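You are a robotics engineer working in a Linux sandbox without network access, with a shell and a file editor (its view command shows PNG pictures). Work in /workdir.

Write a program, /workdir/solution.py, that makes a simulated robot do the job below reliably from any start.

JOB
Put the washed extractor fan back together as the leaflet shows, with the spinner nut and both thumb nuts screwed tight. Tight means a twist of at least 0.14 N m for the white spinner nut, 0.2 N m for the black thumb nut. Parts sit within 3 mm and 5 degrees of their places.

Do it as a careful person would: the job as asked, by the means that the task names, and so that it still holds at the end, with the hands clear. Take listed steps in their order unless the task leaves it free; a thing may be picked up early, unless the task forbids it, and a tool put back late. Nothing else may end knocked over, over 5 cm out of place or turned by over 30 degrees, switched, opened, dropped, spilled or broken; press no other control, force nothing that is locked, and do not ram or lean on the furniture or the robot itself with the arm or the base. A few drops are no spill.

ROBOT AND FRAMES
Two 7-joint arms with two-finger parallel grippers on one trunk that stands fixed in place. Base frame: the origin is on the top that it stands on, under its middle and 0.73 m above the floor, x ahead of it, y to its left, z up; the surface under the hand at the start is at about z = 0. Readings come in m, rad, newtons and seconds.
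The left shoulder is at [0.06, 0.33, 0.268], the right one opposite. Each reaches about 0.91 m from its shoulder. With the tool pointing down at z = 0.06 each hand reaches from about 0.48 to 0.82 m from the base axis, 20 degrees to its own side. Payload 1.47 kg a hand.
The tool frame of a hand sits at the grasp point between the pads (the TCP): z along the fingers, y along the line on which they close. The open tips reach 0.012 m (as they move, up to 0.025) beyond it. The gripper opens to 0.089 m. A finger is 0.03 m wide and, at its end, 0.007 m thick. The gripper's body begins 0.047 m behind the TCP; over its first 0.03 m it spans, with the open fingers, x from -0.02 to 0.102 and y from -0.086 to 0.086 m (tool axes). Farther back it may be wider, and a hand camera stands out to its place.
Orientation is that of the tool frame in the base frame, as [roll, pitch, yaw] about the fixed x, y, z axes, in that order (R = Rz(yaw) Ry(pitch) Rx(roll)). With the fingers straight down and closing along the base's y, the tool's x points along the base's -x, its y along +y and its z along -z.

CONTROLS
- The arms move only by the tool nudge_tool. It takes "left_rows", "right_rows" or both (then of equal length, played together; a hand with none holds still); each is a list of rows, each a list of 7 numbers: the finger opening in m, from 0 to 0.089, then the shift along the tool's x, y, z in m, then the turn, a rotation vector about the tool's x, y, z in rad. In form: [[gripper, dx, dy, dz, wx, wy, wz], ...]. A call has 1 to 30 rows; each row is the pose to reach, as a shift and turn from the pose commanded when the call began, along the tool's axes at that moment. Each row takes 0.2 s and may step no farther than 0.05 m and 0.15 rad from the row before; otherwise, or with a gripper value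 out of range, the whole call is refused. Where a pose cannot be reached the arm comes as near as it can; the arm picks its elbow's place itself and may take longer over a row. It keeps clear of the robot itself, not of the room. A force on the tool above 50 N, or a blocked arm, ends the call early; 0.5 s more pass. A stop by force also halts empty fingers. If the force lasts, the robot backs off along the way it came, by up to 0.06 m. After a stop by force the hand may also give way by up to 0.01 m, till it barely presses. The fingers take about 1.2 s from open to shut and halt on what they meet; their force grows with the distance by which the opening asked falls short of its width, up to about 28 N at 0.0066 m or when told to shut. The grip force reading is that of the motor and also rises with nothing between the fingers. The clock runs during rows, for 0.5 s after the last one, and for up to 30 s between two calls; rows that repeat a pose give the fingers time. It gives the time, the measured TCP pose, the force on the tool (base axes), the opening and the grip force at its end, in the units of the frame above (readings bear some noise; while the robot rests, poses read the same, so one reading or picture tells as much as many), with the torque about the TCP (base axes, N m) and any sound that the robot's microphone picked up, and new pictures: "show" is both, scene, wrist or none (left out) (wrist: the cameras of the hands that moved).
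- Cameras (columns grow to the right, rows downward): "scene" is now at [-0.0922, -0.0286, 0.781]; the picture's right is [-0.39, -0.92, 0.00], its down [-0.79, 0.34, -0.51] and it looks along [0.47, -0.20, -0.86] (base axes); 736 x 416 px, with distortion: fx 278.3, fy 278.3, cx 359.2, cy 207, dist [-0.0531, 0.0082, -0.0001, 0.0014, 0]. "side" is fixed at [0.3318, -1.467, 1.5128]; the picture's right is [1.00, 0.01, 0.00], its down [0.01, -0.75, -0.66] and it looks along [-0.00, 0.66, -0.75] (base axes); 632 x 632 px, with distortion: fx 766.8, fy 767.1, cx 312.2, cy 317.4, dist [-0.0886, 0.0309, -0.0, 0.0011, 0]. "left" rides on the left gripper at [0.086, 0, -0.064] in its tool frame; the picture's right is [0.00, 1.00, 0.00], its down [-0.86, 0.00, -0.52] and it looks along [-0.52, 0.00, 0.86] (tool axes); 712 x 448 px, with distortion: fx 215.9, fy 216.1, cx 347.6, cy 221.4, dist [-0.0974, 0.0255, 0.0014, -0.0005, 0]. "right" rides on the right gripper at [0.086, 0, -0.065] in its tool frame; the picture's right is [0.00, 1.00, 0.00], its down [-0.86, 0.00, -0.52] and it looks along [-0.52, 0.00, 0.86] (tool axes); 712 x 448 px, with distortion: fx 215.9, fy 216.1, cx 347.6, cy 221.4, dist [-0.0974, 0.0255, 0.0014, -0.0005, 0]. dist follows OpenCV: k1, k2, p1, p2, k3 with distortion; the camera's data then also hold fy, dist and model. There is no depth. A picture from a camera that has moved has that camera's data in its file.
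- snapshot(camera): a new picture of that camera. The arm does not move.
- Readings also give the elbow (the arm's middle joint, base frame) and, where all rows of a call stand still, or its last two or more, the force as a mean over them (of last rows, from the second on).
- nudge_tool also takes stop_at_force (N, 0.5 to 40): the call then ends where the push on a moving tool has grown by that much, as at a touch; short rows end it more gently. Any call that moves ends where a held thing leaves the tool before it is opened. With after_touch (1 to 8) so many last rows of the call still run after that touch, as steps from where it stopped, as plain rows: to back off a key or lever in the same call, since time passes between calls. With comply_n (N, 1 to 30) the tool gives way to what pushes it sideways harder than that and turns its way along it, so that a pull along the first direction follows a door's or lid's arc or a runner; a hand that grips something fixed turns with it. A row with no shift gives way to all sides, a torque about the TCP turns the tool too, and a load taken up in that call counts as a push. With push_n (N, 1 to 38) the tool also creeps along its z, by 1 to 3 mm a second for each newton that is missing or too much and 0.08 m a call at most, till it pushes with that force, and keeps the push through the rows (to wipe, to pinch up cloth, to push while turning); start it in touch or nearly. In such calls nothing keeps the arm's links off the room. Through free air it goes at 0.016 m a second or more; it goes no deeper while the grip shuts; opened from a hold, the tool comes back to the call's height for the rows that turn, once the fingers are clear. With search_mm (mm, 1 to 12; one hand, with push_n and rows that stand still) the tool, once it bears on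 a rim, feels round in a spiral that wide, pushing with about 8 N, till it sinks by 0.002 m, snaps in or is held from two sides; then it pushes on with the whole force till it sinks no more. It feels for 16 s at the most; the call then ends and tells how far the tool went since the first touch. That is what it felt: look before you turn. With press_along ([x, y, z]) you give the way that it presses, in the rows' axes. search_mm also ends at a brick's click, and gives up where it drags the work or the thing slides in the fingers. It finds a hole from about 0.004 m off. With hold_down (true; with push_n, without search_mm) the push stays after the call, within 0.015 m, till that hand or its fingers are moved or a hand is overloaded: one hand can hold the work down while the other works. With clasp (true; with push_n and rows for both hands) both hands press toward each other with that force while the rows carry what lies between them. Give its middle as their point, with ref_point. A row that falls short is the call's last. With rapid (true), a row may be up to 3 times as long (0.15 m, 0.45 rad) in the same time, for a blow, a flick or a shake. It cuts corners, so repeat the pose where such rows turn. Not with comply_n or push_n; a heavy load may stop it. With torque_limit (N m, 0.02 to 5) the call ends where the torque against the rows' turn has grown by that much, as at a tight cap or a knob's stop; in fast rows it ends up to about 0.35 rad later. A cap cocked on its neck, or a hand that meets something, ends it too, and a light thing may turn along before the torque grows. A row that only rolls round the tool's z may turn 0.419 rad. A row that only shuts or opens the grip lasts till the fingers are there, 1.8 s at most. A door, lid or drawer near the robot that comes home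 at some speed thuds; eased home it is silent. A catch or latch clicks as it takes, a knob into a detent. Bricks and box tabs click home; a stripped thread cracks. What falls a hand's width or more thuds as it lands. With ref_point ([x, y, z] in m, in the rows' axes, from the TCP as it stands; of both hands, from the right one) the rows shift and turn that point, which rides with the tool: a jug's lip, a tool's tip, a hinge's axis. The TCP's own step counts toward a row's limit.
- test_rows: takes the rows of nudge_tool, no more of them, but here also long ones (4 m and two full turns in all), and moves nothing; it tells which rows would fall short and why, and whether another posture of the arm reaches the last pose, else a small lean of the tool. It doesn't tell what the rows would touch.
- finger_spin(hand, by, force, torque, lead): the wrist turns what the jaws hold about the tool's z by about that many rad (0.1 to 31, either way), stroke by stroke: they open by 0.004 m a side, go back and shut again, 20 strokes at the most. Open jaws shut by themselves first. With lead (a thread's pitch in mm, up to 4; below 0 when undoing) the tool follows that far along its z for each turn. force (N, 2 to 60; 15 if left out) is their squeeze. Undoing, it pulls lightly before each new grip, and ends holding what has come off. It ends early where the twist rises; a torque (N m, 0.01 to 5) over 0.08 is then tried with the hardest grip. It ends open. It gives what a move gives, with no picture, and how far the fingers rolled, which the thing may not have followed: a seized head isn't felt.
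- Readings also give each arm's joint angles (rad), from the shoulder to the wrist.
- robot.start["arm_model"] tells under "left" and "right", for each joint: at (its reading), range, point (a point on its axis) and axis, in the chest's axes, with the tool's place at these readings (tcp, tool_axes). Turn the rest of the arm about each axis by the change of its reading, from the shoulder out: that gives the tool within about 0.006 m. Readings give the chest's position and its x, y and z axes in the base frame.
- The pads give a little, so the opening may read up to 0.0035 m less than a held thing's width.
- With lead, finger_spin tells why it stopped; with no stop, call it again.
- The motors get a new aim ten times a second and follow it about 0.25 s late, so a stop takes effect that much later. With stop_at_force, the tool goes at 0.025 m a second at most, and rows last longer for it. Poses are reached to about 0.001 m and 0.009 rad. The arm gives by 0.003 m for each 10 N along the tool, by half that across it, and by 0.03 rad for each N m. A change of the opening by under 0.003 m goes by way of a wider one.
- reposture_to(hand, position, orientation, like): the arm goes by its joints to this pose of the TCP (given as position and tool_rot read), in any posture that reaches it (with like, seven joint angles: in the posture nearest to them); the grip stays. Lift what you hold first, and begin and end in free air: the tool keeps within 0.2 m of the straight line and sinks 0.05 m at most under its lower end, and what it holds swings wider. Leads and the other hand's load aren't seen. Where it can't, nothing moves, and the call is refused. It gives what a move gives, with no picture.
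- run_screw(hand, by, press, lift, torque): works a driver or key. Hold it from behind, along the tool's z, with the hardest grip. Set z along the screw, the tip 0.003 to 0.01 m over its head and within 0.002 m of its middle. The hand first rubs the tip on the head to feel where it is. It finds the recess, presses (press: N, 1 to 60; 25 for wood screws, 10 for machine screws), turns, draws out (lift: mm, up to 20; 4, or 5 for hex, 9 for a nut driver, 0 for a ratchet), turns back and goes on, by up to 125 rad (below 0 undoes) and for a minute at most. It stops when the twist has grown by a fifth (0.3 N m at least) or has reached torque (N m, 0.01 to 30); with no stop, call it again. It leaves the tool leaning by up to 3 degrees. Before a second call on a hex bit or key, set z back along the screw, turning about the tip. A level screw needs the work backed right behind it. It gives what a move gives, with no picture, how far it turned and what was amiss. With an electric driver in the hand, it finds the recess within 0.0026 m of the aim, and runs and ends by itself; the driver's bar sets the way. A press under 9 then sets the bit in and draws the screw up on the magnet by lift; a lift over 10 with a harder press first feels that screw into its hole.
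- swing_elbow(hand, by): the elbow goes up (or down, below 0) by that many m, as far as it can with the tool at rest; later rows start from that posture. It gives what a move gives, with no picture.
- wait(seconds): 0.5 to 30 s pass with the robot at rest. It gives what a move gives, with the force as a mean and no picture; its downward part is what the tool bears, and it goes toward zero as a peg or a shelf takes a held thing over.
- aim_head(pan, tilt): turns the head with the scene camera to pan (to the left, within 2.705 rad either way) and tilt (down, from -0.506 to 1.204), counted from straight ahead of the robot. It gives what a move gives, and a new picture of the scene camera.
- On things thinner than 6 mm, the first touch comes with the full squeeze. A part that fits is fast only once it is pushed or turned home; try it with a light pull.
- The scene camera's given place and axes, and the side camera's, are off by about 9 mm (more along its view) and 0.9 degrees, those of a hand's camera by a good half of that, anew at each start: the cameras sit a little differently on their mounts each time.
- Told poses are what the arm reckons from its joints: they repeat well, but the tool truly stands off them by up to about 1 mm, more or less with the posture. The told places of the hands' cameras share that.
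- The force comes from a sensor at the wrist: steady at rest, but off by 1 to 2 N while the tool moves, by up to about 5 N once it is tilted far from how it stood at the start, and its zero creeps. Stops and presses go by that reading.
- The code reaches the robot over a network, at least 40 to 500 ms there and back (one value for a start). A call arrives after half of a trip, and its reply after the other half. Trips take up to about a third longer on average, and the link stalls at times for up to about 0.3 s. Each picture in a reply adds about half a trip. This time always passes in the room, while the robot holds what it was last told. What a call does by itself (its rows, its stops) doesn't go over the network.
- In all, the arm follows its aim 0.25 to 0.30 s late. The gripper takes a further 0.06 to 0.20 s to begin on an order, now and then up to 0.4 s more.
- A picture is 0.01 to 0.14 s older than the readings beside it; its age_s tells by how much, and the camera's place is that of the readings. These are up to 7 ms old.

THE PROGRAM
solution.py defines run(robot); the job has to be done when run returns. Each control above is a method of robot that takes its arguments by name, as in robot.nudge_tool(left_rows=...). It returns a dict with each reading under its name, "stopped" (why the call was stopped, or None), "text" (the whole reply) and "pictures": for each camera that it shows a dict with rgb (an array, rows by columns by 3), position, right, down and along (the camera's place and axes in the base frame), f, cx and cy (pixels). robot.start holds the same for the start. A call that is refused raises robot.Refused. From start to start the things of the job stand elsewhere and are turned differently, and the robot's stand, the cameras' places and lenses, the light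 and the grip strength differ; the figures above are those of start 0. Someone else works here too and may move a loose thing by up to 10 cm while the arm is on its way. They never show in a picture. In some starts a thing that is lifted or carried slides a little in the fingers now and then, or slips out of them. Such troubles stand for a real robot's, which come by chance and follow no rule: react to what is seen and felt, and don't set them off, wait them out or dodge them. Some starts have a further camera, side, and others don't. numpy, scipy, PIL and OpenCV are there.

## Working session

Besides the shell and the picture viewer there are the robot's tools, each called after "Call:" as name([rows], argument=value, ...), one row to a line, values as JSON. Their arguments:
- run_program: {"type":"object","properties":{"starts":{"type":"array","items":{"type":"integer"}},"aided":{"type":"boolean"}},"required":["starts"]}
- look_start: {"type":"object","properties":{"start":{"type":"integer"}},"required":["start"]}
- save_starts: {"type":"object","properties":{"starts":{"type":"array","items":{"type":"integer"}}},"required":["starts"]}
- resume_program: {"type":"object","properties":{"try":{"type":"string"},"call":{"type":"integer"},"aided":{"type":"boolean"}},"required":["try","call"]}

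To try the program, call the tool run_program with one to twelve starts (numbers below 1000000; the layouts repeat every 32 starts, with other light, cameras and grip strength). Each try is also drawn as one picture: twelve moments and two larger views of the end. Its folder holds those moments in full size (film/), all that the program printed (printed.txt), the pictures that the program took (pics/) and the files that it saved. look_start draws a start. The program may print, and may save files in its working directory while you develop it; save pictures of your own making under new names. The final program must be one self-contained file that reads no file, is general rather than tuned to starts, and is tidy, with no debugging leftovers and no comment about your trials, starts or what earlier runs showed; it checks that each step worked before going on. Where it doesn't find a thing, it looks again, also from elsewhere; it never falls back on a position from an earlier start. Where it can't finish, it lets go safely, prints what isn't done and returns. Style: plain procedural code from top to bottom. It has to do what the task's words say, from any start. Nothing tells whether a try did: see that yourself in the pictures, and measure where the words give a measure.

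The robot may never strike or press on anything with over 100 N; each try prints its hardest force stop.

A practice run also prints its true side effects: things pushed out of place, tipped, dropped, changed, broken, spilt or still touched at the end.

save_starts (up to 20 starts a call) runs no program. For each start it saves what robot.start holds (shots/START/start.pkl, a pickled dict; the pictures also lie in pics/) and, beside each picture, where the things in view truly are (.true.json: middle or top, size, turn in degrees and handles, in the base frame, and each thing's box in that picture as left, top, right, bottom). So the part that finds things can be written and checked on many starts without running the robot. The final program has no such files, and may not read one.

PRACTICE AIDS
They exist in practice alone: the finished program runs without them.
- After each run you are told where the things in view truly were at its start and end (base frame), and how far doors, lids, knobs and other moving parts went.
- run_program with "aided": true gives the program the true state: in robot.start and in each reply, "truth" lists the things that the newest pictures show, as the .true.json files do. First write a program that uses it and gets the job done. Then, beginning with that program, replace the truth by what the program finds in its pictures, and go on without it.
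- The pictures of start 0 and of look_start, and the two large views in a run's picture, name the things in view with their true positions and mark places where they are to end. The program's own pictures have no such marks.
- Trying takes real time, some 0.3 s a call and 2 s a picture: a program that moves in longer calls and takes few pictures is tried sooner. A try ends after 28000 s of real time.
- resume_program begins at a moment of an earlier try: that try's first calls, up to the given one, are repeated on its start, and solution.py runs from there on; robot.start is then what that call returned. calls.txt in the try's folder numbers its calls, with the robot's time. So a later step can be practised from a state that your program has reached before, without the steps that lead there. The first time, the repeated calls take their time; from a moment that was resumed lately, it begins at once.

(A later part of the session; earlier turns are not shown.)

Call:
run_program(starts=[76,115,151,129,162,169,170,173,181,185,187,190], aided=true)

```text
start 76: the program ran to its end; ended at 1560 s after 798 calls; force stops 0; side effects: none; picture: runs/039_start76/film.png
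truly, at the start (base frame, m): extractor fan frame middle [0.307, -0.2, 0.057], turned -90.0 degrees; black shaft collar middle [0.114, -0.248, 0.006], turned -130.0 degrees; blue propeller middle [0.266, -0.415, 0.017], turned -90.0 degrees; orange oil trap middle [0.065, -0.527, 0.015], turned 75.0 degrees; white front panel middle [0.308, 0.054, 0.015], turned -90.0 degrees; cream louvre slat middle [0.202, -0.59, 0.014], turned -90.0 degrees; cream louvre slat middle [0.224, -0.59, 0.014], turned -90.0 degrees; cream louvre slat middle [0.246, -0.59, 0.014], turned -90.0 degrees; cream louvre slat middle [0.268, -0.59, 0.014], turned -90.0 degrees; cream louvre slat middle [0.29, -0.59, 0.014], turned -90.0 degrees; cream louvre slat middle [0.312, -0.59, 0.014], turned -90.0 degrees; cream louvre slat middle [0.334, -0.59, 0.014], turned -90.0 degrees; silver clamp bar middle [0.308, 0.259, 0.02], turned -90.0 degrees; silver clamp bar middle [0.308, 0.203, 0.02], turned -90.0 degrees; white spinner nut middle [0.407, -0.614, 0.014], turned -59.0 degrees; black thumb nut middle [0.367, -0.492, 0.012], turned 16.0 degrees
truly, at the end (base frame, m): extractor fan frame middle [0.307, -0.199, 0.057], turned -90.0 degrees; black shaft collar middle [0.328, -0.199, 0.034], turned -171.0 degrees; blue propeller middle [0.329, -0.197, 0.053], turned -22.0 degrees; orange oil trap middle [0.196, -0.198, 0.059], turned -90.0 degrees; white front panel middle [0.328, -0.2, 0.095], turned -90.0 degrees; cream louvre slat middle [0.198, -0.589, 0.01], turned -90.0 degrees; cream louvre slat middle [0.284, -0.199, 0.099], turned -90.0 degrees; cream louvre slat middle [0.394, -0.199, 0.099], turned -90.0 degrees; cream louvre slat middle [0.373, -0.2, 0.099], turned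 -90.0 degrees; cream louvre slat middle [0.35, -0.199, 0.099], turned -90.0 degrees; cream louvre slat middle [0.328, -0.199, 0.099], turned -90.0 degrees; cream louvre slat middle [0.306, -0.2, 0.099], turned -90.0 degrees; silver clamp bar middle [0.327, -0.102, 0.105], turned -90.0 degrees; silver clamp bar middle [0.328, -0.298, 0.105], turned -90.0 degrees; white spinner nut middle [0.328, -0.199, 0.077], turned 172.0 degrees; black thumb nut middle [0.328, -0.101, 0.11], turned 116.0 degrees
the slat slipped out of the fingers; trying again
the slat slipped out of the fingers; trying again
no hold is within reach; trying again
no hold is within reach; trying again
no hold is within reach; trying again
no hold is within reach; trying again
no hold is within reach; trying again
no hold is within reach; trying again
no hold is within reach; trying again
no hold is within reach; trying again
no hold is within reach; trying again
no hold is within reach; trying again
SKIPPED the slat is not in place
the thumb nut is no longer where it was; trying again
The fan is put together and its three nuts are tight.

start 115: the program ran to its end; ended at 1279 s after 673 calls; force stops 0; side effects: none; picture: runs/039_start115/film.png
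truly, at the start (base frame, m): extractor fan frame middle [0.307, 0.1, 0.057], turned -90.0 degrees; black shaft collar middle [0.398, -0.049, 0.01], turned 53.0 degrees; blue propeller middle [0.266, -0.115, 0.017], turned -90.0 degrees; orange oil trap middle [0.391, -0.284, 0.019], turned 131.0 degrees; white front panel middle [0.308, 0.354, 0.015], turned -90.0 degrees; cream louvre slat middle [0.202, -0.29, 0.014], turned -90.0 degrees; cream louvre slat middle [0.224, -0.29, 0.014], turned -90.0 degrees; cream louvre slat middle [0.246, -0.29, 0.014], turned -90.0 degrees; cream louvre slat middle [0.268, -0.29, 0.014], turned -90.0 degrees; cream louvre slat middle [0.29, -0.29, 0.014], turned -90.0 degrees; cream louvre slat middle [0.312, -0.29, 0.014], turned -90.0 degrees; cream louvre slat middle [0.334, -0.29, 0.014], turned -90.0 degrees; silver clamp bar middle [0.308, 0.559, 0.02], turned -90.0 degrees; silver clamp bar middle [0.308, 0.503, 0.02], turned -90.0 degrees; white spinner nut middle [0.52, -0.334, 0.01], turned -63.0 degrees; black thumb nut middle [0.084, -0.222, 0.008], turned -121.0 degrees
truly, at the end (base frame, m): extractor fan frame middle [0.308, 0.1, 0.057], turned -90.0 degrees; black shaft collar middle [0.33, 0.1, 0.034], turned 144.0 degrees; blue propeller middle [0.331, 0.101, 0.053], turned -67.0 degrees; orange oil trap middle [0.197, 0.101, 0.059], turned -90.0 degrees; white front panel middle [0.329, 0.1, 0.095], turned -89.0 degrees; cream louvre slat middle [0.307, 0.1, 0.099], turned -89.0 degrees; cream louvre slat middle [0.395, 0.101, 0.099], turned -89.0 degrees; cream louvre slat middle [0.351, 0.1, 0.099], turned -89.0 degrees; cream louvre slat middle [0.329, 0.101, 0.099], turned -89.0 degrees; cream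 louvre slat middle [0.285, 0.101, 0.099], turned -89.0 degrees; cream louvre slat middle [0.374, 0.101, 0.099], turned -89.0 degrees; cream louvre slat middle [0.263, 0.1, 0.099], turned -89.0 degrees; silver clamp bar middle [0.329, 0.198, 0.105], turned 91.0 degrees; silver clamp bar middle [0.33, 0.002, 0.105], turned 90.0 degrees; white spinner nut middle [0.329, 0.1, 0.077], turned 45.0 degrees; black thumb nut middle [0.329, 0.002, 0.11], turned -7.0 degrees
The fan is put together and its three nuts are tight.

start 151: the program ran to its end; ended at 1316 s after 664 calls; force stops 0; side effects: none; picture: runs/039_start151/film.png
truly, at the start (base frame, m): extractor fan frame middle [0.357, 0.05, 0.057], turned -90.0 degrees; black shaft collar middle [0.425, -0.097, 0.01], turned 77.0 degrees; blue propeller middle [0.316, -0.165, 0.017], turned -90.0 degrees; orange oil trap middle [0.455, -0.375, 0.019], turned -90.0 degrees; white front panel middle [0.358, 0.304, 0.015], turned -90.0 degrees; cream louvre slat middle [0.252, -0.34, 0.014], turned -90.0 degrees; cream louvre slat middle [0.274, -0.34, 0.014], turned -90.0 degrees; cream louvre slat middle [0.296, -0.34, 0.014], turned -90.0 degrees; cream louvre slat middle [0.318, -0.34, 0.014], turned -90.0 degrees; cream louvre slat middle [0.34, -0.34, 0.014], turned -90.0 degrees; cream louvre slat middle [0.362, -0.34, 0.014], turned -90.0 degrees; cream louvre slat middle [0.384, -0.34, 0.014], turned -90.0 degrees; silver clamp bar middle [0.358, 0.509, 0.02], turned -90.0 degrees; silver clamp bar middle [0.358, 0.453, 0.02], turned -90.0 degrees; white spinner nut middle [0.139, -0.134, 0.01], turned 137.0 degrees; black thumb nut middle [0.551, -0.251, 0.008], turned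 11.0 degrees
truly, at the end (base frame, m): extractor fan frame middle [0.357, 0.05, 0.057], turned -90.0 degrees; blue propeller middle [0.38, 0.051, 0.053], turned -33.0 degrees; orange oil trap middle [0.247, 0.051, 0.059], turned 90.0 degrees; white front panel middle [0.38, 0.05, 0.095], turned -90.0 degrees; cream louvre slat middle [0.314, 0.049, 0.099], turned -90.0 degrees; cream louvre slat middle [0.358, 0.051, 0.099], turned -90.0 degrees; cream louvre slat middle [0.424, 0.051, 0.099], turned -90.0 degrees; cream louvre slat middle [0.336, 0.05, 0.099], turned -90.0 degrees; cream louvre slat middle [0.445, 0.051, 0.099], turned -90.0 degrees; cream louvre slat middle [0.402, 0.051, 0.099], turned -90.0 degrees; cream louvre slat middle [0.38, 0.051, 0.099], turned -90.0 degrees; silver clamp bar middle [0.38, -0.048, 0.105], turned -89.0 degrees; silver clamp bar middle [0.379, 0.147, 0.105], turned -90.0 degrees; white spinner nut middle [0.379, 0.05, 0.077], turned 136.0 degrees; black thumb nut middle [0.379, 0.148, 0.11], turned -9.0 degrees; black thumb nut middle [0.379, -0.048, 0.11], turned 27.0 degrees
The fan is put together and its three nuts are tight.

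start 129: the program ran to its end; ended at 1234 s after 659 calls; force stops 0; side effects: none; picture: runs/039_start129/film.png
truly, at the start (base frame, m): extractor fan frame middle [0.357, 0.05, 0.057], turned -90.0 degrees; black shaft collar middle [0.191, -0.243, 0.006], turned -161.0 degrees; blue propeller middle [0.316, -0.165, 0.017], turned -90.0 degrees; orange oil trap middle [0.44, -0.394, 0.019], turned 16.0 degrees; white front panel middle [0.358, 0.304, 0.015], turned -90.0 degrees; cream louvre slat middle [0.252, -0.34, 0.014], turned -90.0 degrees; cream louvre slat middle [0.274, -0.34, 0.014], turned -90.0 degrees; cream louvre slat middle [0.296, -0.34, 0.014], turned -90.0 degrees; cream louvre slat middle [0.318, -0.34, 0.014], turned -90.0 degrees; cream louvre slat middle [0.34, -0.34, 0.014], turned -90.0 degrees; cream louvre slat middle [0.362, -0.34, 0.014], turned -90.0 degrees; cream louvre slat middle [0.384, -0.34, 0.014], turned -90.0 degrees; silver clamp bar middle [0.358, 0.509, 0.02], turned -90.0 degrees; silver clamp bar middle [0.358, 0.453, 0.02], turned -90.0 degrees; white spinner nut middle [0.182, -0.045, 0.01], turned 73.0 degrees; black thumb nut middle [0.563, -0.32, 0.008], turned -122.0 degrees
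truly, at the end (base frame, m): extractor fan frame middle [0.357, 0.05, 0.057], turned -90.0 degrees; black shaft collar middle [0.378, 0.05, 0.034], turned -147.0 degrees; blue propeller middle [0.381, 0.05, 0.053], turned -75.0 degrees; orange oil trap middle [0.246, 0.051, 0.059], turned 91.0 degrees; white front panel middle [0.379, 0.051, 0.095], turned -91.0 degrees; cream louvre slat middle [0.4, 0.05, 0.099], turned -91.0 degrees; cream louvre slat middle [0.313, 0.052, 0.099], turned -91.0 degrees; cream louvre slat middle [0.423, 0.05, 0.099], turned -91.0 degrees; cream louvre slat middle [0.335, 0.051, 0.099], turned -91.0 degrees; cream louvre slat middle [0.379, 0.052, 0.099], turned -91.0 degrees; cream louvre slat middle [0.357, 0.052, 0.099], turned -91.0 degrees; cream louvre slat middle [0.445, 0.05, 0.099], turned -91.0 degrees; silver clamp bar middle [0.377, -0.047, 0.105], turned -92.0 degrees; silver clamp bar middle [0.38, 0.148, 0.105], turned -91.0 degrees; white spinner nut middle [0.379, 0.05, 0.077], turned 34.0 degrees; black thumb nut middle [0.379, 0.148, 0.11], turned -51.0 degrees
The fan is put together and its three nuts are tight.

start 162: the program ran to its end; ended at 1184 s after 664 calls; force stops 0; side effects: none; picture: runs/039_start162/film.png
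truly, at the start (base frame, m): extractor fan frame middle [0.307, -0.2, 0.057], turned -90.0 degrees; black shaft collar middle [0.363, -0.389, 0.01], turned -96.0 degrees; blue propeller middle [0.266, -0.415, 0.017], turned -90.0 degrees; orange oil trap middle [0.39, -0.637, 0.019], turned 178.0 degrees; white front panel middle [0.298, 0.059, 0.015], turned -92.0 degrees; cream louvre slat middle [0.202, -0.59, 0.014], turned -90.0 degrees; cream louvre slat middle [0.224, -0.59, 0.014], turned -90.0 degrees; cream louvre slat middle [0.246, -0.59, 0.014], turned -90.0 degrees; cream louvre slat middle [0.268, -0.59, 0.014], turned -90.0 degrees; cream louvre slat middle [0.29, -0.59, 0.014], turned -90.0 degrees; cream louvre slat middle [0.312, -0.59, 0.014], turned -90.0 degrees; cream louvre slat middle [0.334, -0.59, 0.014], turned -90.0 degrees; silver clamp bar middle [0.306, 0.264, 0.02], turned -92.0 degrees; silver clamp bar middle [0.304, 0.208, 0.02], turned -92.0 degrees; white spinner nut middle [0.129, -0.532, 0.01], turned -108.0 degrees; black thumb nut middle [0.385, -0.442, 0.012], turned -47.0 degrees
truly, at the end (base frame, m): extractor fan frame middle [0.306, -0.202, 0.057], turned -90.0 degrees; blue propeller middle [0.328, -0.199, 0.053], turned -5.0 degrees; orange oil trap middle [0.194, -0.202, 0.059], turned -91.0 degrees; white front panel middle [0.329, -0.203, 0.095], turned -90.0 degrees; cream louvre slat middle [0.263, -0.202, 0.099], turned -90.0 degrees; cream louvre slat middle [0.351, -0.203, 0.099], turned -90.0 degrees; cream louvre slat middle [0.328, -0.202, 0.099], turned -90.0 degrees; cream louvre slat middle [0.373, -0.203, 0.099], turned -90.0 degrees; cream louvre slat middle [0.285, -0.202, 0.099], turned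 -90.0 degrees; cream louvre slat middle [0.306, -0.202, 0.099], turned -90.0 degrees; cream louvre slat middle [0.394, -0.203, 0.099], turned -90.0 degrees; silver clamp bar middle [0.329, -0.105, 0.105], turned -90.0 degrees; silver clamp bar middle [0.328, -0.301, 0.105], turned -90.0 degrees; white spinner nut middle [0.328, -0.202, 0.077], turned 91.0 degrees; black thumb nut middle [0.328, -0.104, 0.11], turned 54.0 degrees; black thumb nut middle [0.327, -0.3, 0.11], turned 81.0 degrees
the slat does not go into its place; trying again
the slat does not go into its place; trying again
the slat does not go into its place; trying again
The fan is put together and its three nuts are tight.

start 169: the program ran to its end; ended at 1282 s after 658 calls; force stops 0; side effects: none; picture: runs/039_start169/film.png
truly, at the start (base frame, m): extractor fan frame middle [0.307, -0.2, 0.057], turned -90.0 degrees; black shaft collar middle [0.376, -0.365, 0.01], turned 26.0 degrees; blue propeller middle [0.266, -0.415, 0.017], turned -90.0 degrees; orange oil trap middle [0.384, -0.622, 0.019], turned -94.0 degrees; white front panel middle [0.308, 0.054, 0.015], turned -90.0 degrees; cream louvre slat middle [0.202, -0.59, 0.014], turned -90.0 degrees; cream louvre slat middle [0.224, -0.59, 0.014], turned -90.0 degrees; cream louvre slat middle [0.246, -0.59, 0.014], turned -90.0 degrees; cream louvre slat middle [0.268, -0.59, 0.014], turned -90.0 degrees; cream louvre slat middle [0.29, -0.59, 0.014], turned -90.0 degrees; cream louvre slat middle [0.312, -0.59, 0.014], turned -90.0 degrees; cream louvre slat middle [0.334, -0.59, 0.014], turned -90.0 degrees; silver clamp bar middle [0.308, 0.259, 0.02], turned -90.0 degrees; silver clamp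 bar middle [0.308, 0.203, 0.02], turned -90.0 degrees; white spinner nut middle [0.489, -0.527, 0.01], turned 39.0 degrees; black thumb nut middle [0.513, -0.663, 0.008], turned 37.0 degrees
truly, at the end (base frame, m): extractor fan frame middle [0.307, -0.2, 0.057], turned -90.0 degrees; blue propeller middle [0.33, -0.198, 0.053], turned -30.0 degrees; orange oil trap middle [0.195, -0.2, 0.059], turned 90.0 degrees; white front panel middle [0.329, -0.199, 0.095], turned -89.0 degrees; cream louvre slat middle [0.329, -0.199, 0.099], turned -89.0 degrees; cream louvre slat middle [0.307, -0.199, 0.099], turned -89.0 degrees; cream louvre slat middle [0.395, -0.199, 0.099], turned -89.0 degrees; cream louvre slat middle [0.373, -0.199, 0.099], turned -89.0 degrees; cream louvre slat middle [0.263, -0.2, 0.099], turned -89.0 degrees; cream louvre slat middle [0.351, -0.199, 0.099], turned -89.0 degrees; cream louvre slat middle [0.285, -0.199, 0.099], turned -89.0 degrees; silver clamp bar middle [0.327, -0.101, 0.105], turned -89.0 degrees; silver clamp bar middle [0.33, -0.297, 0.105], turned -89.0 degrees; white spinner nut middle [0.329, -0.2, 0.077], turned 88.0 degrees; black thumb nut middle [0.328, -0.102, 0.11], turned 164.0 degrees; black thumb nut middle [0.329, -0.298, 0.11], turned 21.0 degrees
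The fan is put together and its three nuts are tight.

start 170: the program ran to its end; ended at 1142 s after 642 calls; force stops 0; side effects: none; picture: runs/039_start170/film.png
truly, at the start (base frame, m): extractor fan frame middle [0.307, -0.2, 0.057], turned -90.0 degrees; black shaft collar middle [0.516, -0.592, 0.006], turned -144.0 degrees; blue propeller middle [0.266, -0.415, 0.017], turned -90.0 degrees; orange oil trap middle [0.405, -0.625, 0.019], turned -90.0 degrees; white front panel middle [0.308, 0.054, 0.015], turned -90.0 degrees; cream louvre slat middle [0.202, -0.59, 0.014], turned -90.0 degrees; cream louvre slat middle [0.224, -0.59, 0.014], turned -90.0 degrees; cream louvre slat middle [0.246, -0.59, 0.014], turned -90.0 degrees; cream louvre slat middle [0.268, -0.59, 0.014], turned -90.0 degrees; cream louvre slat middle [0.29, -0.59, 0.014], turned -90.0 degrees; cream louvre slat middle [0.312, -0.59, 0.014], turned -90.0 degrees; cream louvre slat middle [0.334, -0.59, 0.014], turned -90.0 degrees; silver clamp bar middle [0.308, 0.259, 0.02], turned -90.0 degrees; silver clamp bar middle [0.308, 0.203, 0.02], turned -90.0 degrees; white spinner nut middle [0.516, -0.513, 0.01], turned 140.0 degrees; black thumb nut middle [0.376, -0.497, 0.012], turned -2.0 degrees
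truly, at the end (base frame, m): extractor fan frame middle [0.308, -0.203, 0.057], turned -90.0 degrees; blue propeller middle [0.329, -0.2, 0.053], turned 0.0 degrees; orange oil trap middle [0.197, -0.201, 0.059], turned 90.0 degrees; white front panel middle [0.331, -0.203, 0.095], turned -90.0 degrees; cream louvre slat middle [0.397, -0.202, 0.099], turned -90.0 degrees; cream louvre slat middle [0.353, -0.202, 0.099], turned -90.0 degrees; cream louvre slat middle [0.287, -0.202, 0.099], turned -91.0 degrees; cream louvre slat middle [0.265, -0.201, 0.099], turned -91.0 degrees; cream louvre slat middle [0.374, -0.202, 0.099], turned -90.0 degrees; cream louvre slat middle [0.331, -0.202, 0.099], turned -90.0 degrees; cream louvre slat middle [0.309, -0.202, 0.099], turned -90.0 degrees; silver clamp bar middle [0.331, -0.301, 0.105], turned -90.0 degrees; silver clamp bar middle [0.331, -0.105, 0.105], turned -91.0 degrees; white spinner nut middle [0.33, -0.203, 0.077], turned -95.0 degrees; black thumb nut middle [0.329, -0.301, 0.11], turned 180.0 degrees; black thumb nut middle [0.33, -0.105, 0.11], turned -141.0 degrees
The fan is put together and its three nuts are tight.

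start 173: the program ran to its end; ended at 1227 s after 643 calls; force stops 0; side effects: none; picture: runs/039_start173/film.png
truly, at the start (base frame, m): extractor fan frame middle [0.307, -0.2, 0.057], turned -90.0 degrees; black shaft collar middle [0.385, -0.461, 0.01], turned 135.0 degrees; blue propeller middle [0.266, -0.415, 0.017], turned -90.0 degrees; orange oil trap middle [0.394, -0.625, 0.019], turned -33.0 degrees; white front panel middle [0.308, 0.054, 0.015], turned -90.0 degrees; cream louvre slat middle [0.202, -0.59, 0.014], turned -90.0 degrees; cream louvre slat middle [0.224, -0.59, 0.014], turned -90.0 degrees; cream louvre slat middle [0.246, -0.59, 0.014], turned -90.0 degrees; cream louvre slat middle [0.268, -0.59, 0.014], turned -90.0 degrees; cream louvre slat middle [0.29, -0.59, 0.014], turned -90.0 degrees; cream louvre slat middle [0.312, -0.59, 0.014], turned -90.0 degrees; cream louvre slat middle [0.334, -0.59, 0.014], turned -90.0 degrees; silver clamp bar middle [0.308, 0.259, 0.02], turned -90.0 degrees; silver clamp bar middle [0.308, 0.203, 0.02], turned -90.0 degrees; white spinner nut middle [0.478, -0.53, 0.01], turned -42.0 degrees; black thumb nut middle [0.506, -0.602, 0.008], turned 47.0 degrees
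truly, at the end (base frame, m): extractor fan frame middle [0.306, -0.201, 0.057], turned -90.0 degrees; black shaft collar middle [0.328, -0.201, 0.034], turned -135.0 degrees; blue propeller middle [0.329, -0.199, 0.053], turned -30.0 degrees; orange oil trap middle [0.195, -0.2, 0.059], turned 90.0 degrees; white front panel middle [0.328, -0.201, 0.095], turned -90.0 degrees; cream louvre slat middle [0.372, -0.2, 0.099], turned -90.0 degrees; cream louvre slat middle [0.394, -0.2, 0.099], turned -90.0 degrees; cream louvre slat middle [0.285, -0.201, 0.099], turned -90.0 degrees; cream louvre slat middle [0.35, -0.201, 0.099], turned -90.0 degrees; cream louvre slat middle [0.329, -0.2, 0.099], turned -90.0 degrees; cream louvre slat middle [0.263, -0.201, 0.099], turned -90.0 degrees; cream louvre slat middle [0.307, -0.201, 0.098], turned -90.0 degrees; silver clamp bar middle [0.328, -0.299, 0.105], turned -90.0 degrees; silver clamp bar middle [0.327, -0.103, 0.105], turned -90.0 degrees; white spinner nut middle [0.328, -0.201, 0.077], turned 6.0 degrees; black thumb nut middle [0.328, -0.103, 0.11], turned -179.0 degrees
the slat does not go into its place; trying again
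The fan is put together and its three nuts are tight.

start 181: the program ran to its end; ended at 1206 s after 650 calls; force stops 0; side effects: none; picture: runs/039_start181/film.png
truly, at the start (base frame, m): extractor fan frame middle [0.307, -0.2, 0.057], turned -90.0 degrees; black shaft collar middle [0.372, -0.35, 0.01], turned -26.0 degrees; blue propeller middle [0.264, -0.416, 0.017], turned -90.0 degrees; orange oil trap middle [0.403, -0.627, 0.019], turned -90.0 degrees; white front panel middle [0.308, 0.054, 0.015], turned -90.0 degrees; cream louvre slat middle [0.2, -0.591, 0.014], turned -90.0 degrees; cream louvre slat middle [0.222, -0.591, 0.014], turned -90.0 degrees; cream louvre slat middle [0.244, -0.591, 0.014], turned -90.0 degrees; cream louvre slat middle [0.266, -0.591, 0.014], turned -90.0 degrees; cream louvre slat middle [0.288, -0.591, 0.014], turned -90.0 degrees; cream louvre slat middle [0.31, -0.591, 0.014], turned -90.0 degrees; cream louvre slat middle [0.332, -0.591, 0.014], turned -90.0 degrees; silver clamp bar middle [0.308, 0.259, 0.02], turned -90.0 degrees; silver clamp bar middle [0.308, 0.203, 0.02], turned -90.0 degrees; white spinner nut middle [0.402, -0.427, 0.014], turned -90.0 degrees; black thumb nut middle [0.471, -0.571, 0.008], turned 71.0 degrees
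truly, at the end (base frame, m): extractor fan frame middle [0.307, -0.199, 0.057], turned -90.0 degrees; black shaft collar middle [0.329, -0.199, 0.034], turned 66.0 degrees; blue propeller middle [0.33, -0.197, 0.053], turned -23.0 degrees; orange oil trap middle [0.196, -0.199, 0.059], turned 90.0 degrees; white front panel middle [0.33, -0.2, 0.095], turned -90.0 degrees; cream louvre slat middle [0.351, -0.2, 0.099], turned -90.0 degrees; cream louvre slat middle [0.396, -0.202, 0.099], turned -90.0 degrees; cream louvre slat middle [0.264, -0.199, 0.099], turned -90.0 degrees; cream louvre slat middle [0.286, -0.199, 0.099], turned -90.0 degrees; cream louvre slat middle [0.308, -0.199, 0.099], turned -90.0 degrees; cream louvre slat middle [0.374, -0.2, 0.099], turned -90.0 degrees; cream louvre slat middle [0.33, -0.199, 0.099], turned -90.0 degrees; silver clamp bar middle [0.33, -0.299, 0.105], turned -90.0 degrees; silver clamp bar middle [0.33, -0.103, 0.105], turned -90.0 degrees; white spinner nut middle [0.329, -0.2, 0.077], turned -24.0 degrees; black thumb nut middle [0.328, -0.298, 0.11], turned 86.0 degrees
the slat does not go into its place; trying again
the slat does not go into its place; trying again
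The fan is put together and its three nuts are tight.

start 185: the program ran to its end; ended at 1185 s after 691 calls; force stops 0; side effects: none; picture: runs/039_start185/film.png
truly, at the start (base frame, m): extractor fan frame middle [0.357, -0.2, 0.057], turned -90.0 degrees; black shaft collar middle [0.453, -0.37, 0.01], turned -90.0 degrees; blue propeller middle [0.316, -0.415, 0.017], turned -90.0 degrees; orange oil trap middle [0.428, -0.509, 0.019], turned 71.0 degrees; white front panel middle [0.358, 0.054, 0.015], turned -90.0 degrees; cream louvre slat middle [0.252, -0.59, 0.014], turned -90.0 degrees; cream louvre slat middle [0.274, -0.59, 0.014], turned -90.0 degrees; cream louvre slat middle [0.296, -0.59, 0.014], turned -90.0 degrees; cream louvre slat middle [0.318, -0.59, 0.014], turned -90.0 degrees; cream louvre slat middle [0.34, -0.59, 0.014], turned -90.0 degrees; cream louvre slat middle [0.362, -0.59, 0.014], turned -90.0 degrees; cream louvre slat middle [0.384, -0.59, 0.014], turned -90.0 degrees; silver clamp bar middle [0.358, 0.259, 0.02], turned -90.0 degrees; silver clamp bar middle [0.358, 0.203, 0.02], turned -90.0 degrees; white spinner nut middle [0.453, -0.425, 0.014], turned -90.0 degrees; black thumb nut middle [0.567, -0.585, 0.008], turned -12.0 degrees
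truly, at the end (base frame, m): extractor fan frame middle [0.358, -0.2, 0.057], turned -90.0 degrees; blue propeller middle [0.377, -0.199, 0.053], turned 67.0 degrees; orange oil trap middle [0.246, -0.2, 0.059], turned -90.0 degrees; white front panel middle [0.379, -0.199, 0.095], turned -90.0 degrees; cream louvre slat middle [0.314, -0.2, 0.099], turned -89.0 degrees; cream louvre slat middle [0.424, -0.199, 0.099], turned -89.0 degrees; cream louvre slat middle [0.38, -0.198, 0.099], turned -89.0 degrees; cream louvre slat middle [0.402, -0.198, 0.099], turned -89.0 degrees; cream louvre slat middle [0.445, -0.198, 0.099], turned -90.0 degrees; cream louvre slat middle [0.357, -0.199, 0.099], turned -89.0 degrees; cream louvre slat middle [0.335, -0.199, 0.099], turned -90.0 degrees; silver clamp bar middle [0.378, -0.101, 0.105], turned -90.0 degrees; silver clamp bar middle [0.38, -0.297, 0.105], turned -90.0 degrees; white spinner nut middle [0.379, -0.2, 0.077], turned -67.0 degrees; black thumb nut middle [0.379, -0.102, 0.11], turned 85.0 degrees; black thumb nut middle [0.379, -0.298, 0.11], turned -45.0 degrees
the oil trap is no longer where it was; trying again
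the slat does not go into its place; trying again
The fan is put together and its three nuts are tight.

start 187: the program ran to its end; ended at 1603 s after 850 calls; force stops 0; side effects: none; picture: runs/039_start187/film.png
truly, at the start (base frame, m): extractor fan frame middle [0.357, -0.2, 0.057], turned -90.0 degrees; black shaft collar middle [0.422, -0.49, 0.01], turned -135.0 degrees; blue propeller middle [0.316, -0.415, 0.017], turned -90.0 degrees; orange oil trap middle [0.451, -0.578, 0.019], turned -160.0 degrees; white front panel middle [0.358, 0.054, 0.015], turned -90.0 degrees; cream louvre slat middle [0.252, -0.59, 0.014], turned -90.0 degrees; cream louvre slat middle [0.274, -0.59, 0.014], turned -90.0 degrees; cream louvre slat middle [0.296, -0.59, 0.014], turned -90.0 degrees; cream louvre slat middle [0.318, -0.59, 0.014], turned -90.0 degrees; cream louvre slat middle [0.34, -0.59, 0.014], turned -90.0 degrees; cream louvre slat middle [0.362, -0.59, 0.014], turned -90.0 degrees; cream louvre slat middle [0.384, -0.59, 0.014], turned -90.0 degrees; silver clamp bar middle [0.358, 0.259, 0.02], turned -90.0 degrees; silver clamp bar middle [0.358, 0.203, 0.02], turned -90.0 degrees; white spinner nut middle [0.453, -0.425, 0.014], turned -90.0 degrees; black thumb nut middle [0.103, -0.534, 0.008], turned -36.0 degrees
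truly, at the end (base frame, m): extractor fan frame middle [0.357, -0.2, 0.057], turned -90.0 degrees; black shaft collar middle [0.378, -0.2, 0.034], turned 0.0 degrees; blue propeller middle [0.376, -0.199, 0.053], turned 75.0 degrees; orange oil trap middle [0.246, -0.2, 0.059], turned 91.0 degrees; white front panel middle [0.379, -0.2, 0.095], turned -90.0 degrees; cream louvre slat middle [0.424, -0.2, 0.099], turned -90.0 degrees; cream louvre slat middle [0.445, -0.2, 0.099], turned -90.0 degrees; cream louvre slat middle [0.38, -0.2, 0.099], turned -90.0 degrees; cream louvre slat middle [0.336, -0.199, 0.099], turned -90.0 degrees; cream louvre slat middle [0.401, -0.199, 0.099], turned -90.0 degrees; cream louvre slat middle [0.358, -0.2, 0.099], turned -90.0 degrees; cream louvre slat middle [0.314, -0.2, 0.099], turned -90.0 degrees; silver clamp bar middle [0.379, -0.297, 0.106], turned -90.0 degrees; silver clamp bar middle [0.379, -0.102, 0.105], turned -91.0 degrees; white spinner nut middle [0.379, -0.2, 0.077], turned -42.0 degrees; black thumb nut middle [0.379, -0.298, 0.11], turned -78.0 degrees
the slat does not go into its place; trying again
the slat does not go into its place; trying again
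the clamp bar slipped out of the fingers; trying again
the thumb nut slipped out of the fingers; trying again
SKIPPED the thumb nut does not come tight
The fan is put together and its three nuts are tight.

start 190: the program ran to its end; ended at 1244 s after 701 calls; force stops 0; side effects: none; picture: runs/039_start190/film.png
truly, at the start (base frame, m): extractor fan frame middle [0.307, -0.2, 0.057], turned -90.0 degrees; black shaft collar middle [0.388, -0.559, 0.01], turned 91.0 degrees; blue propeller middle [0.266, -0.415, 0.017], turned -90.0 degrees; orange oil trap middle [0.405, -0.625, 0.019], turned -90.0 degrees; white front panel middle [0.308, 0.054, 0.015], turned -90.0 degrees; cream louvre slat middle [0.202, -0.59, 0.014], turned -90.0 degrees; cream louvre slat middle [0.224, -0.59, 0.014], turned -90.0 degrees; cream louvre slat middle [0.246, -0.59, 0.014], turned -90.0 degrees; cream louvre slat middle [0.268, -0.59, 0.014], turned -90.0 degrees; cream louvre slat middle [0.29, -0.59, 0.014], turned -90.0 degrees; cream louvre slat middle [0.312, -0.59, 0.014], turned -90.0 degrees; cream louvre slat middle [0.334, -0.59, 0.014], turned -90.0 degrees; silver clamp bar middle [0.308, 0.259, 0.02], turned -90.0 degrees; silver clamp bar middle [0.308, 0.203, 0.02], turned -90.0 degrees; white spinner nut middle [0.146, -0.455, 0.01], turned 176.0 degrees; black thumb nut middle [0.526, -0.62, 0.008], turned 10.0 degrees
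truly, at the end (base frame, m): extractor fan frame middle [0.309, -0.199, 0.057], turned -90.0 degrees; black shaft collar middle [0.331, -0.199, 0.034], turned 137.0 degrees; blue propeller middle [0.332, -0.197, 0.053], turned -22.0 degrees; orange oil trap middle [0.199, -0.199, 0.059], turned 90.0 degrees; white front panel middle [0.332, -0.199, 0.095], turned -90.0 degrees; cream louvre slat middle [0.376, -0.197, 0.099], turned -90.0 degrees; cream louvre slat middle [0.353, -0.197, 0.099], turned -90.0 degrees; cream louvre slat middle [0.288, -0.197, 0.099], turned -90.0 degrees; cream louvre slat middle [0.398, -0.197, 0.099], turned -90.0 degrees; cream louvre slat middle [0.332, -0.198, 0.099], turned -90.0 degrees; cream louvre slat middle [0.266, -0.198, 0.099], turned -90.0 degrees; cream louvre slat middle [0.31, -0.197, 0.099], turned -90.0 degrees; silver clamp bar middle [0.331, -0.101, 0.105], turned -90.0 degrees; silver clamp bar middle [0.332, -0.297, 0.105], turned -90.0 degrees; white spinner nut middle [0.331, -0.199, 0.077], turned -147.0 degrees; black thumb nut middle [0.33, -0.101, 0.11], turned 131.0 degrees
the slat does not go into its place; trying again
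the slat does not go into its place; trying again
The fan is put together and its three nuts are tight.
```

```bash
cd /workdir; cat tools/lg.sh; grep -n -E "TROUBLE|SKIPPED|INSTALL" runs/039_start76/log.txt | cut -c1-150 | sed -n 14,70p
```

```text
#!/bin/bash
d=/workdir/runs/$1
grep -v 'checkpoint\|likely\|  spot\|  tray\|INSTALL.* 1 \(right\|left\)$' $d/log.txt | sed 's/np.float64//g; s/stop stopped in row/stop/; s/(right hand)//g; s/(left hand)//g; s/the [a-z]* tool went since the first touch//; s/| stopped.*//; s/: the force on the tool chang.*/force/; s/ stop None//g; s/ grip [0-9.]*//g; s/ M\[[^]]*\]//g; s/  */ /g; s/\[ /[/g; s/ \]/]/g; s/, /,/g' | cut -c1-${2:-220}; cat $d/printed.txt
175:[543 c276 v46] TROUBLE the slat slipped out of the fingers [ 202.4 -589.5  152.1  -90.2] F[0.1 0.  0.5] M[-0.01  0.   -0.01] gap 0.0 grip 22.8 sto
177:[543 c277 v47] INSTALL slat 1 None
191:[565 c290 v49] TROUBLE the slat slipped out of the fingers [ 225.2 -590.   144.4  -90.2] F[-0.4 -1.7  2.3] M[ 0.15 -0.08  0.  ] gap 0.0 grip 22.8 
193:[565 c291 v50] INSTALL slat 2 None
207:[587 c304 v52] INSTALL slat 2 right
217:[601 c314 v55] INSTALL slat 0 None
231:[625 c327 v57] INSTALL slat 0 right
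241:[640 c337 v60] INSTALL slat 0 None
255:[662 c350 v62] INSTALL slat 0 right
264:[675 c359 v65] INSTALL slat 0 None
278:[699 c372 v67] INSTALL slat 0 right
287:[711 c381 v70] INSTALL slat 0 None
301:[735 c394 v72] INSTALL slat 0 right
310:[750 c405 v75] INSTALL slat 0 None
324:[772 c418 v77] INSTALL slat 0 right
333:[786 c429 v80] INSTALL slat 0 None
380:[812 c440 v85] TROUBLE no hold is within reach [ 259.4 -567.7  174.8 -147.6] F[ 0.1 -0.5  0.7] M[ 0.06  0.01 -0.01] gap 27.5 grip 0.1 stop None
381:[812 c440 v85] INSTALL slat 1 None
427:[836 c451 v90] TROUBLE no hold is within reach [ 234.4 -568.9  175.2 -151.7] F[ 0.5 -0.3  0.2] M[0.03 0.07 0.  ] gap 27.5 grip 0.1 stop None
428:[836 c451 v90] INSTALL slat 2 None
475:[859 c462 v95] TROUBLE no hold is within reach [ 233.8 -568.4  174.7 -151.8] F[ 0.8 -0.2  0.6] M[0.01 0.11 0.  ] gap 28.1 grip 0.0 stop None
476:[859 c462 v95] INSTALL slat 3 None
523:[880 c473 v100] TROUBLE no hold is within reach [ 234.3 -569.7  174.9 -151.8] F[ 0.2 -0.2  0.2] M[ 0.03  0.02 -0.01] gap 27.5 grip 0.1 stop None
524:[880 c473 v100] INSTALL slat 4 None
571:[903 c484 v105] TROUBLE no hold is within reach [ 234.5 -568.6  174.7 -151.8] F[ 0.5 -0.4  0.7] M[0.05 0.07 0.  ] gap 28.1 grip 0.0 stop None
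572:[903 c484 v105] INSTALL slat 5 None
619:[927 c495 v110] TROUBLE no hold is within reach [ 233.4 -568.5  174.5 -151.6] F[ 0.4 -0.6  0.3] M[ 0.07  0.06 -0.01] gap 28.4 grip 0.1 stop None
620:[927 c495 v110] INSTALL slat 6 None
667:[950 c506 v115] TROUBLE no hold is within reach [ 233.4 -568.9  175.2 -151.7] F[ 0.4 -0.3  0.6] M[ 0.02  0.05 -0.01] gap 27.5 grip 0.0 stop None
668:[950 c506 v115] INSTALL slat 7 None
715:[972 c517 v120] TROUBLE no hold is within reach [ 233.8 -568.5  174.8 -151.9] F[ 0.5 -0.5  0.5] M[ 0.06  0.07 -0.01] gap 28.1 grip 0.1 stop None
716:[972 c517 v120] INSTALL slat 8 None
763:[997 c528 v125] TROUBLE no hold is within reach [ 234.  -568.5  174.8 -152. ] F[0.6 0.2 0.5] M[-0.04  0.08 -0.01] gap 28.1 grip 0.0 stop None
764:[997 c528 v125] INSTALL slat 9 None
811:[1020 c539 v130] TROUBLE no hold is within reach [ 234.5 -568.4  174.5 -151.6] F[ 0.5 -0.1  0.4] M[-0.01  0.07 -0.01] gap 28.1 grip 0.1 stop None
812:[1020 c539 v130] SKIPPED the slat is not in place
814:[1020 c539 v130] INSTALL clamp bar 0 None
828:[1047 c551 v132] INSTALL clamp bar 0 left
835:[1060 c560 v134] INSTALL clamp bar 0 None
849:[1083 c571 v136] INSTALL clamp bar 0 left
858:[1100 c580 v138] INSTALL thumb nut 0 None
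869:[1131 c593 v140] INSTALL thumb nut 0 right
928:[1349 c696 v142] INSTALL thumb nut 0 None
934:[1363 c702 v144] TROUBLE the thumb nut is no longer where it was [ 372.7 -483.8   71.5 -120.1] F[-0.1 -0.4  0.2] M[ 0.05 -0.04  0.  ] gap 38.1 gri
935:[1363 c702 v144] INSTALL thumb nut 1 None
944:[1382 c713 v146] INSTALL thumb nut 1 right
```

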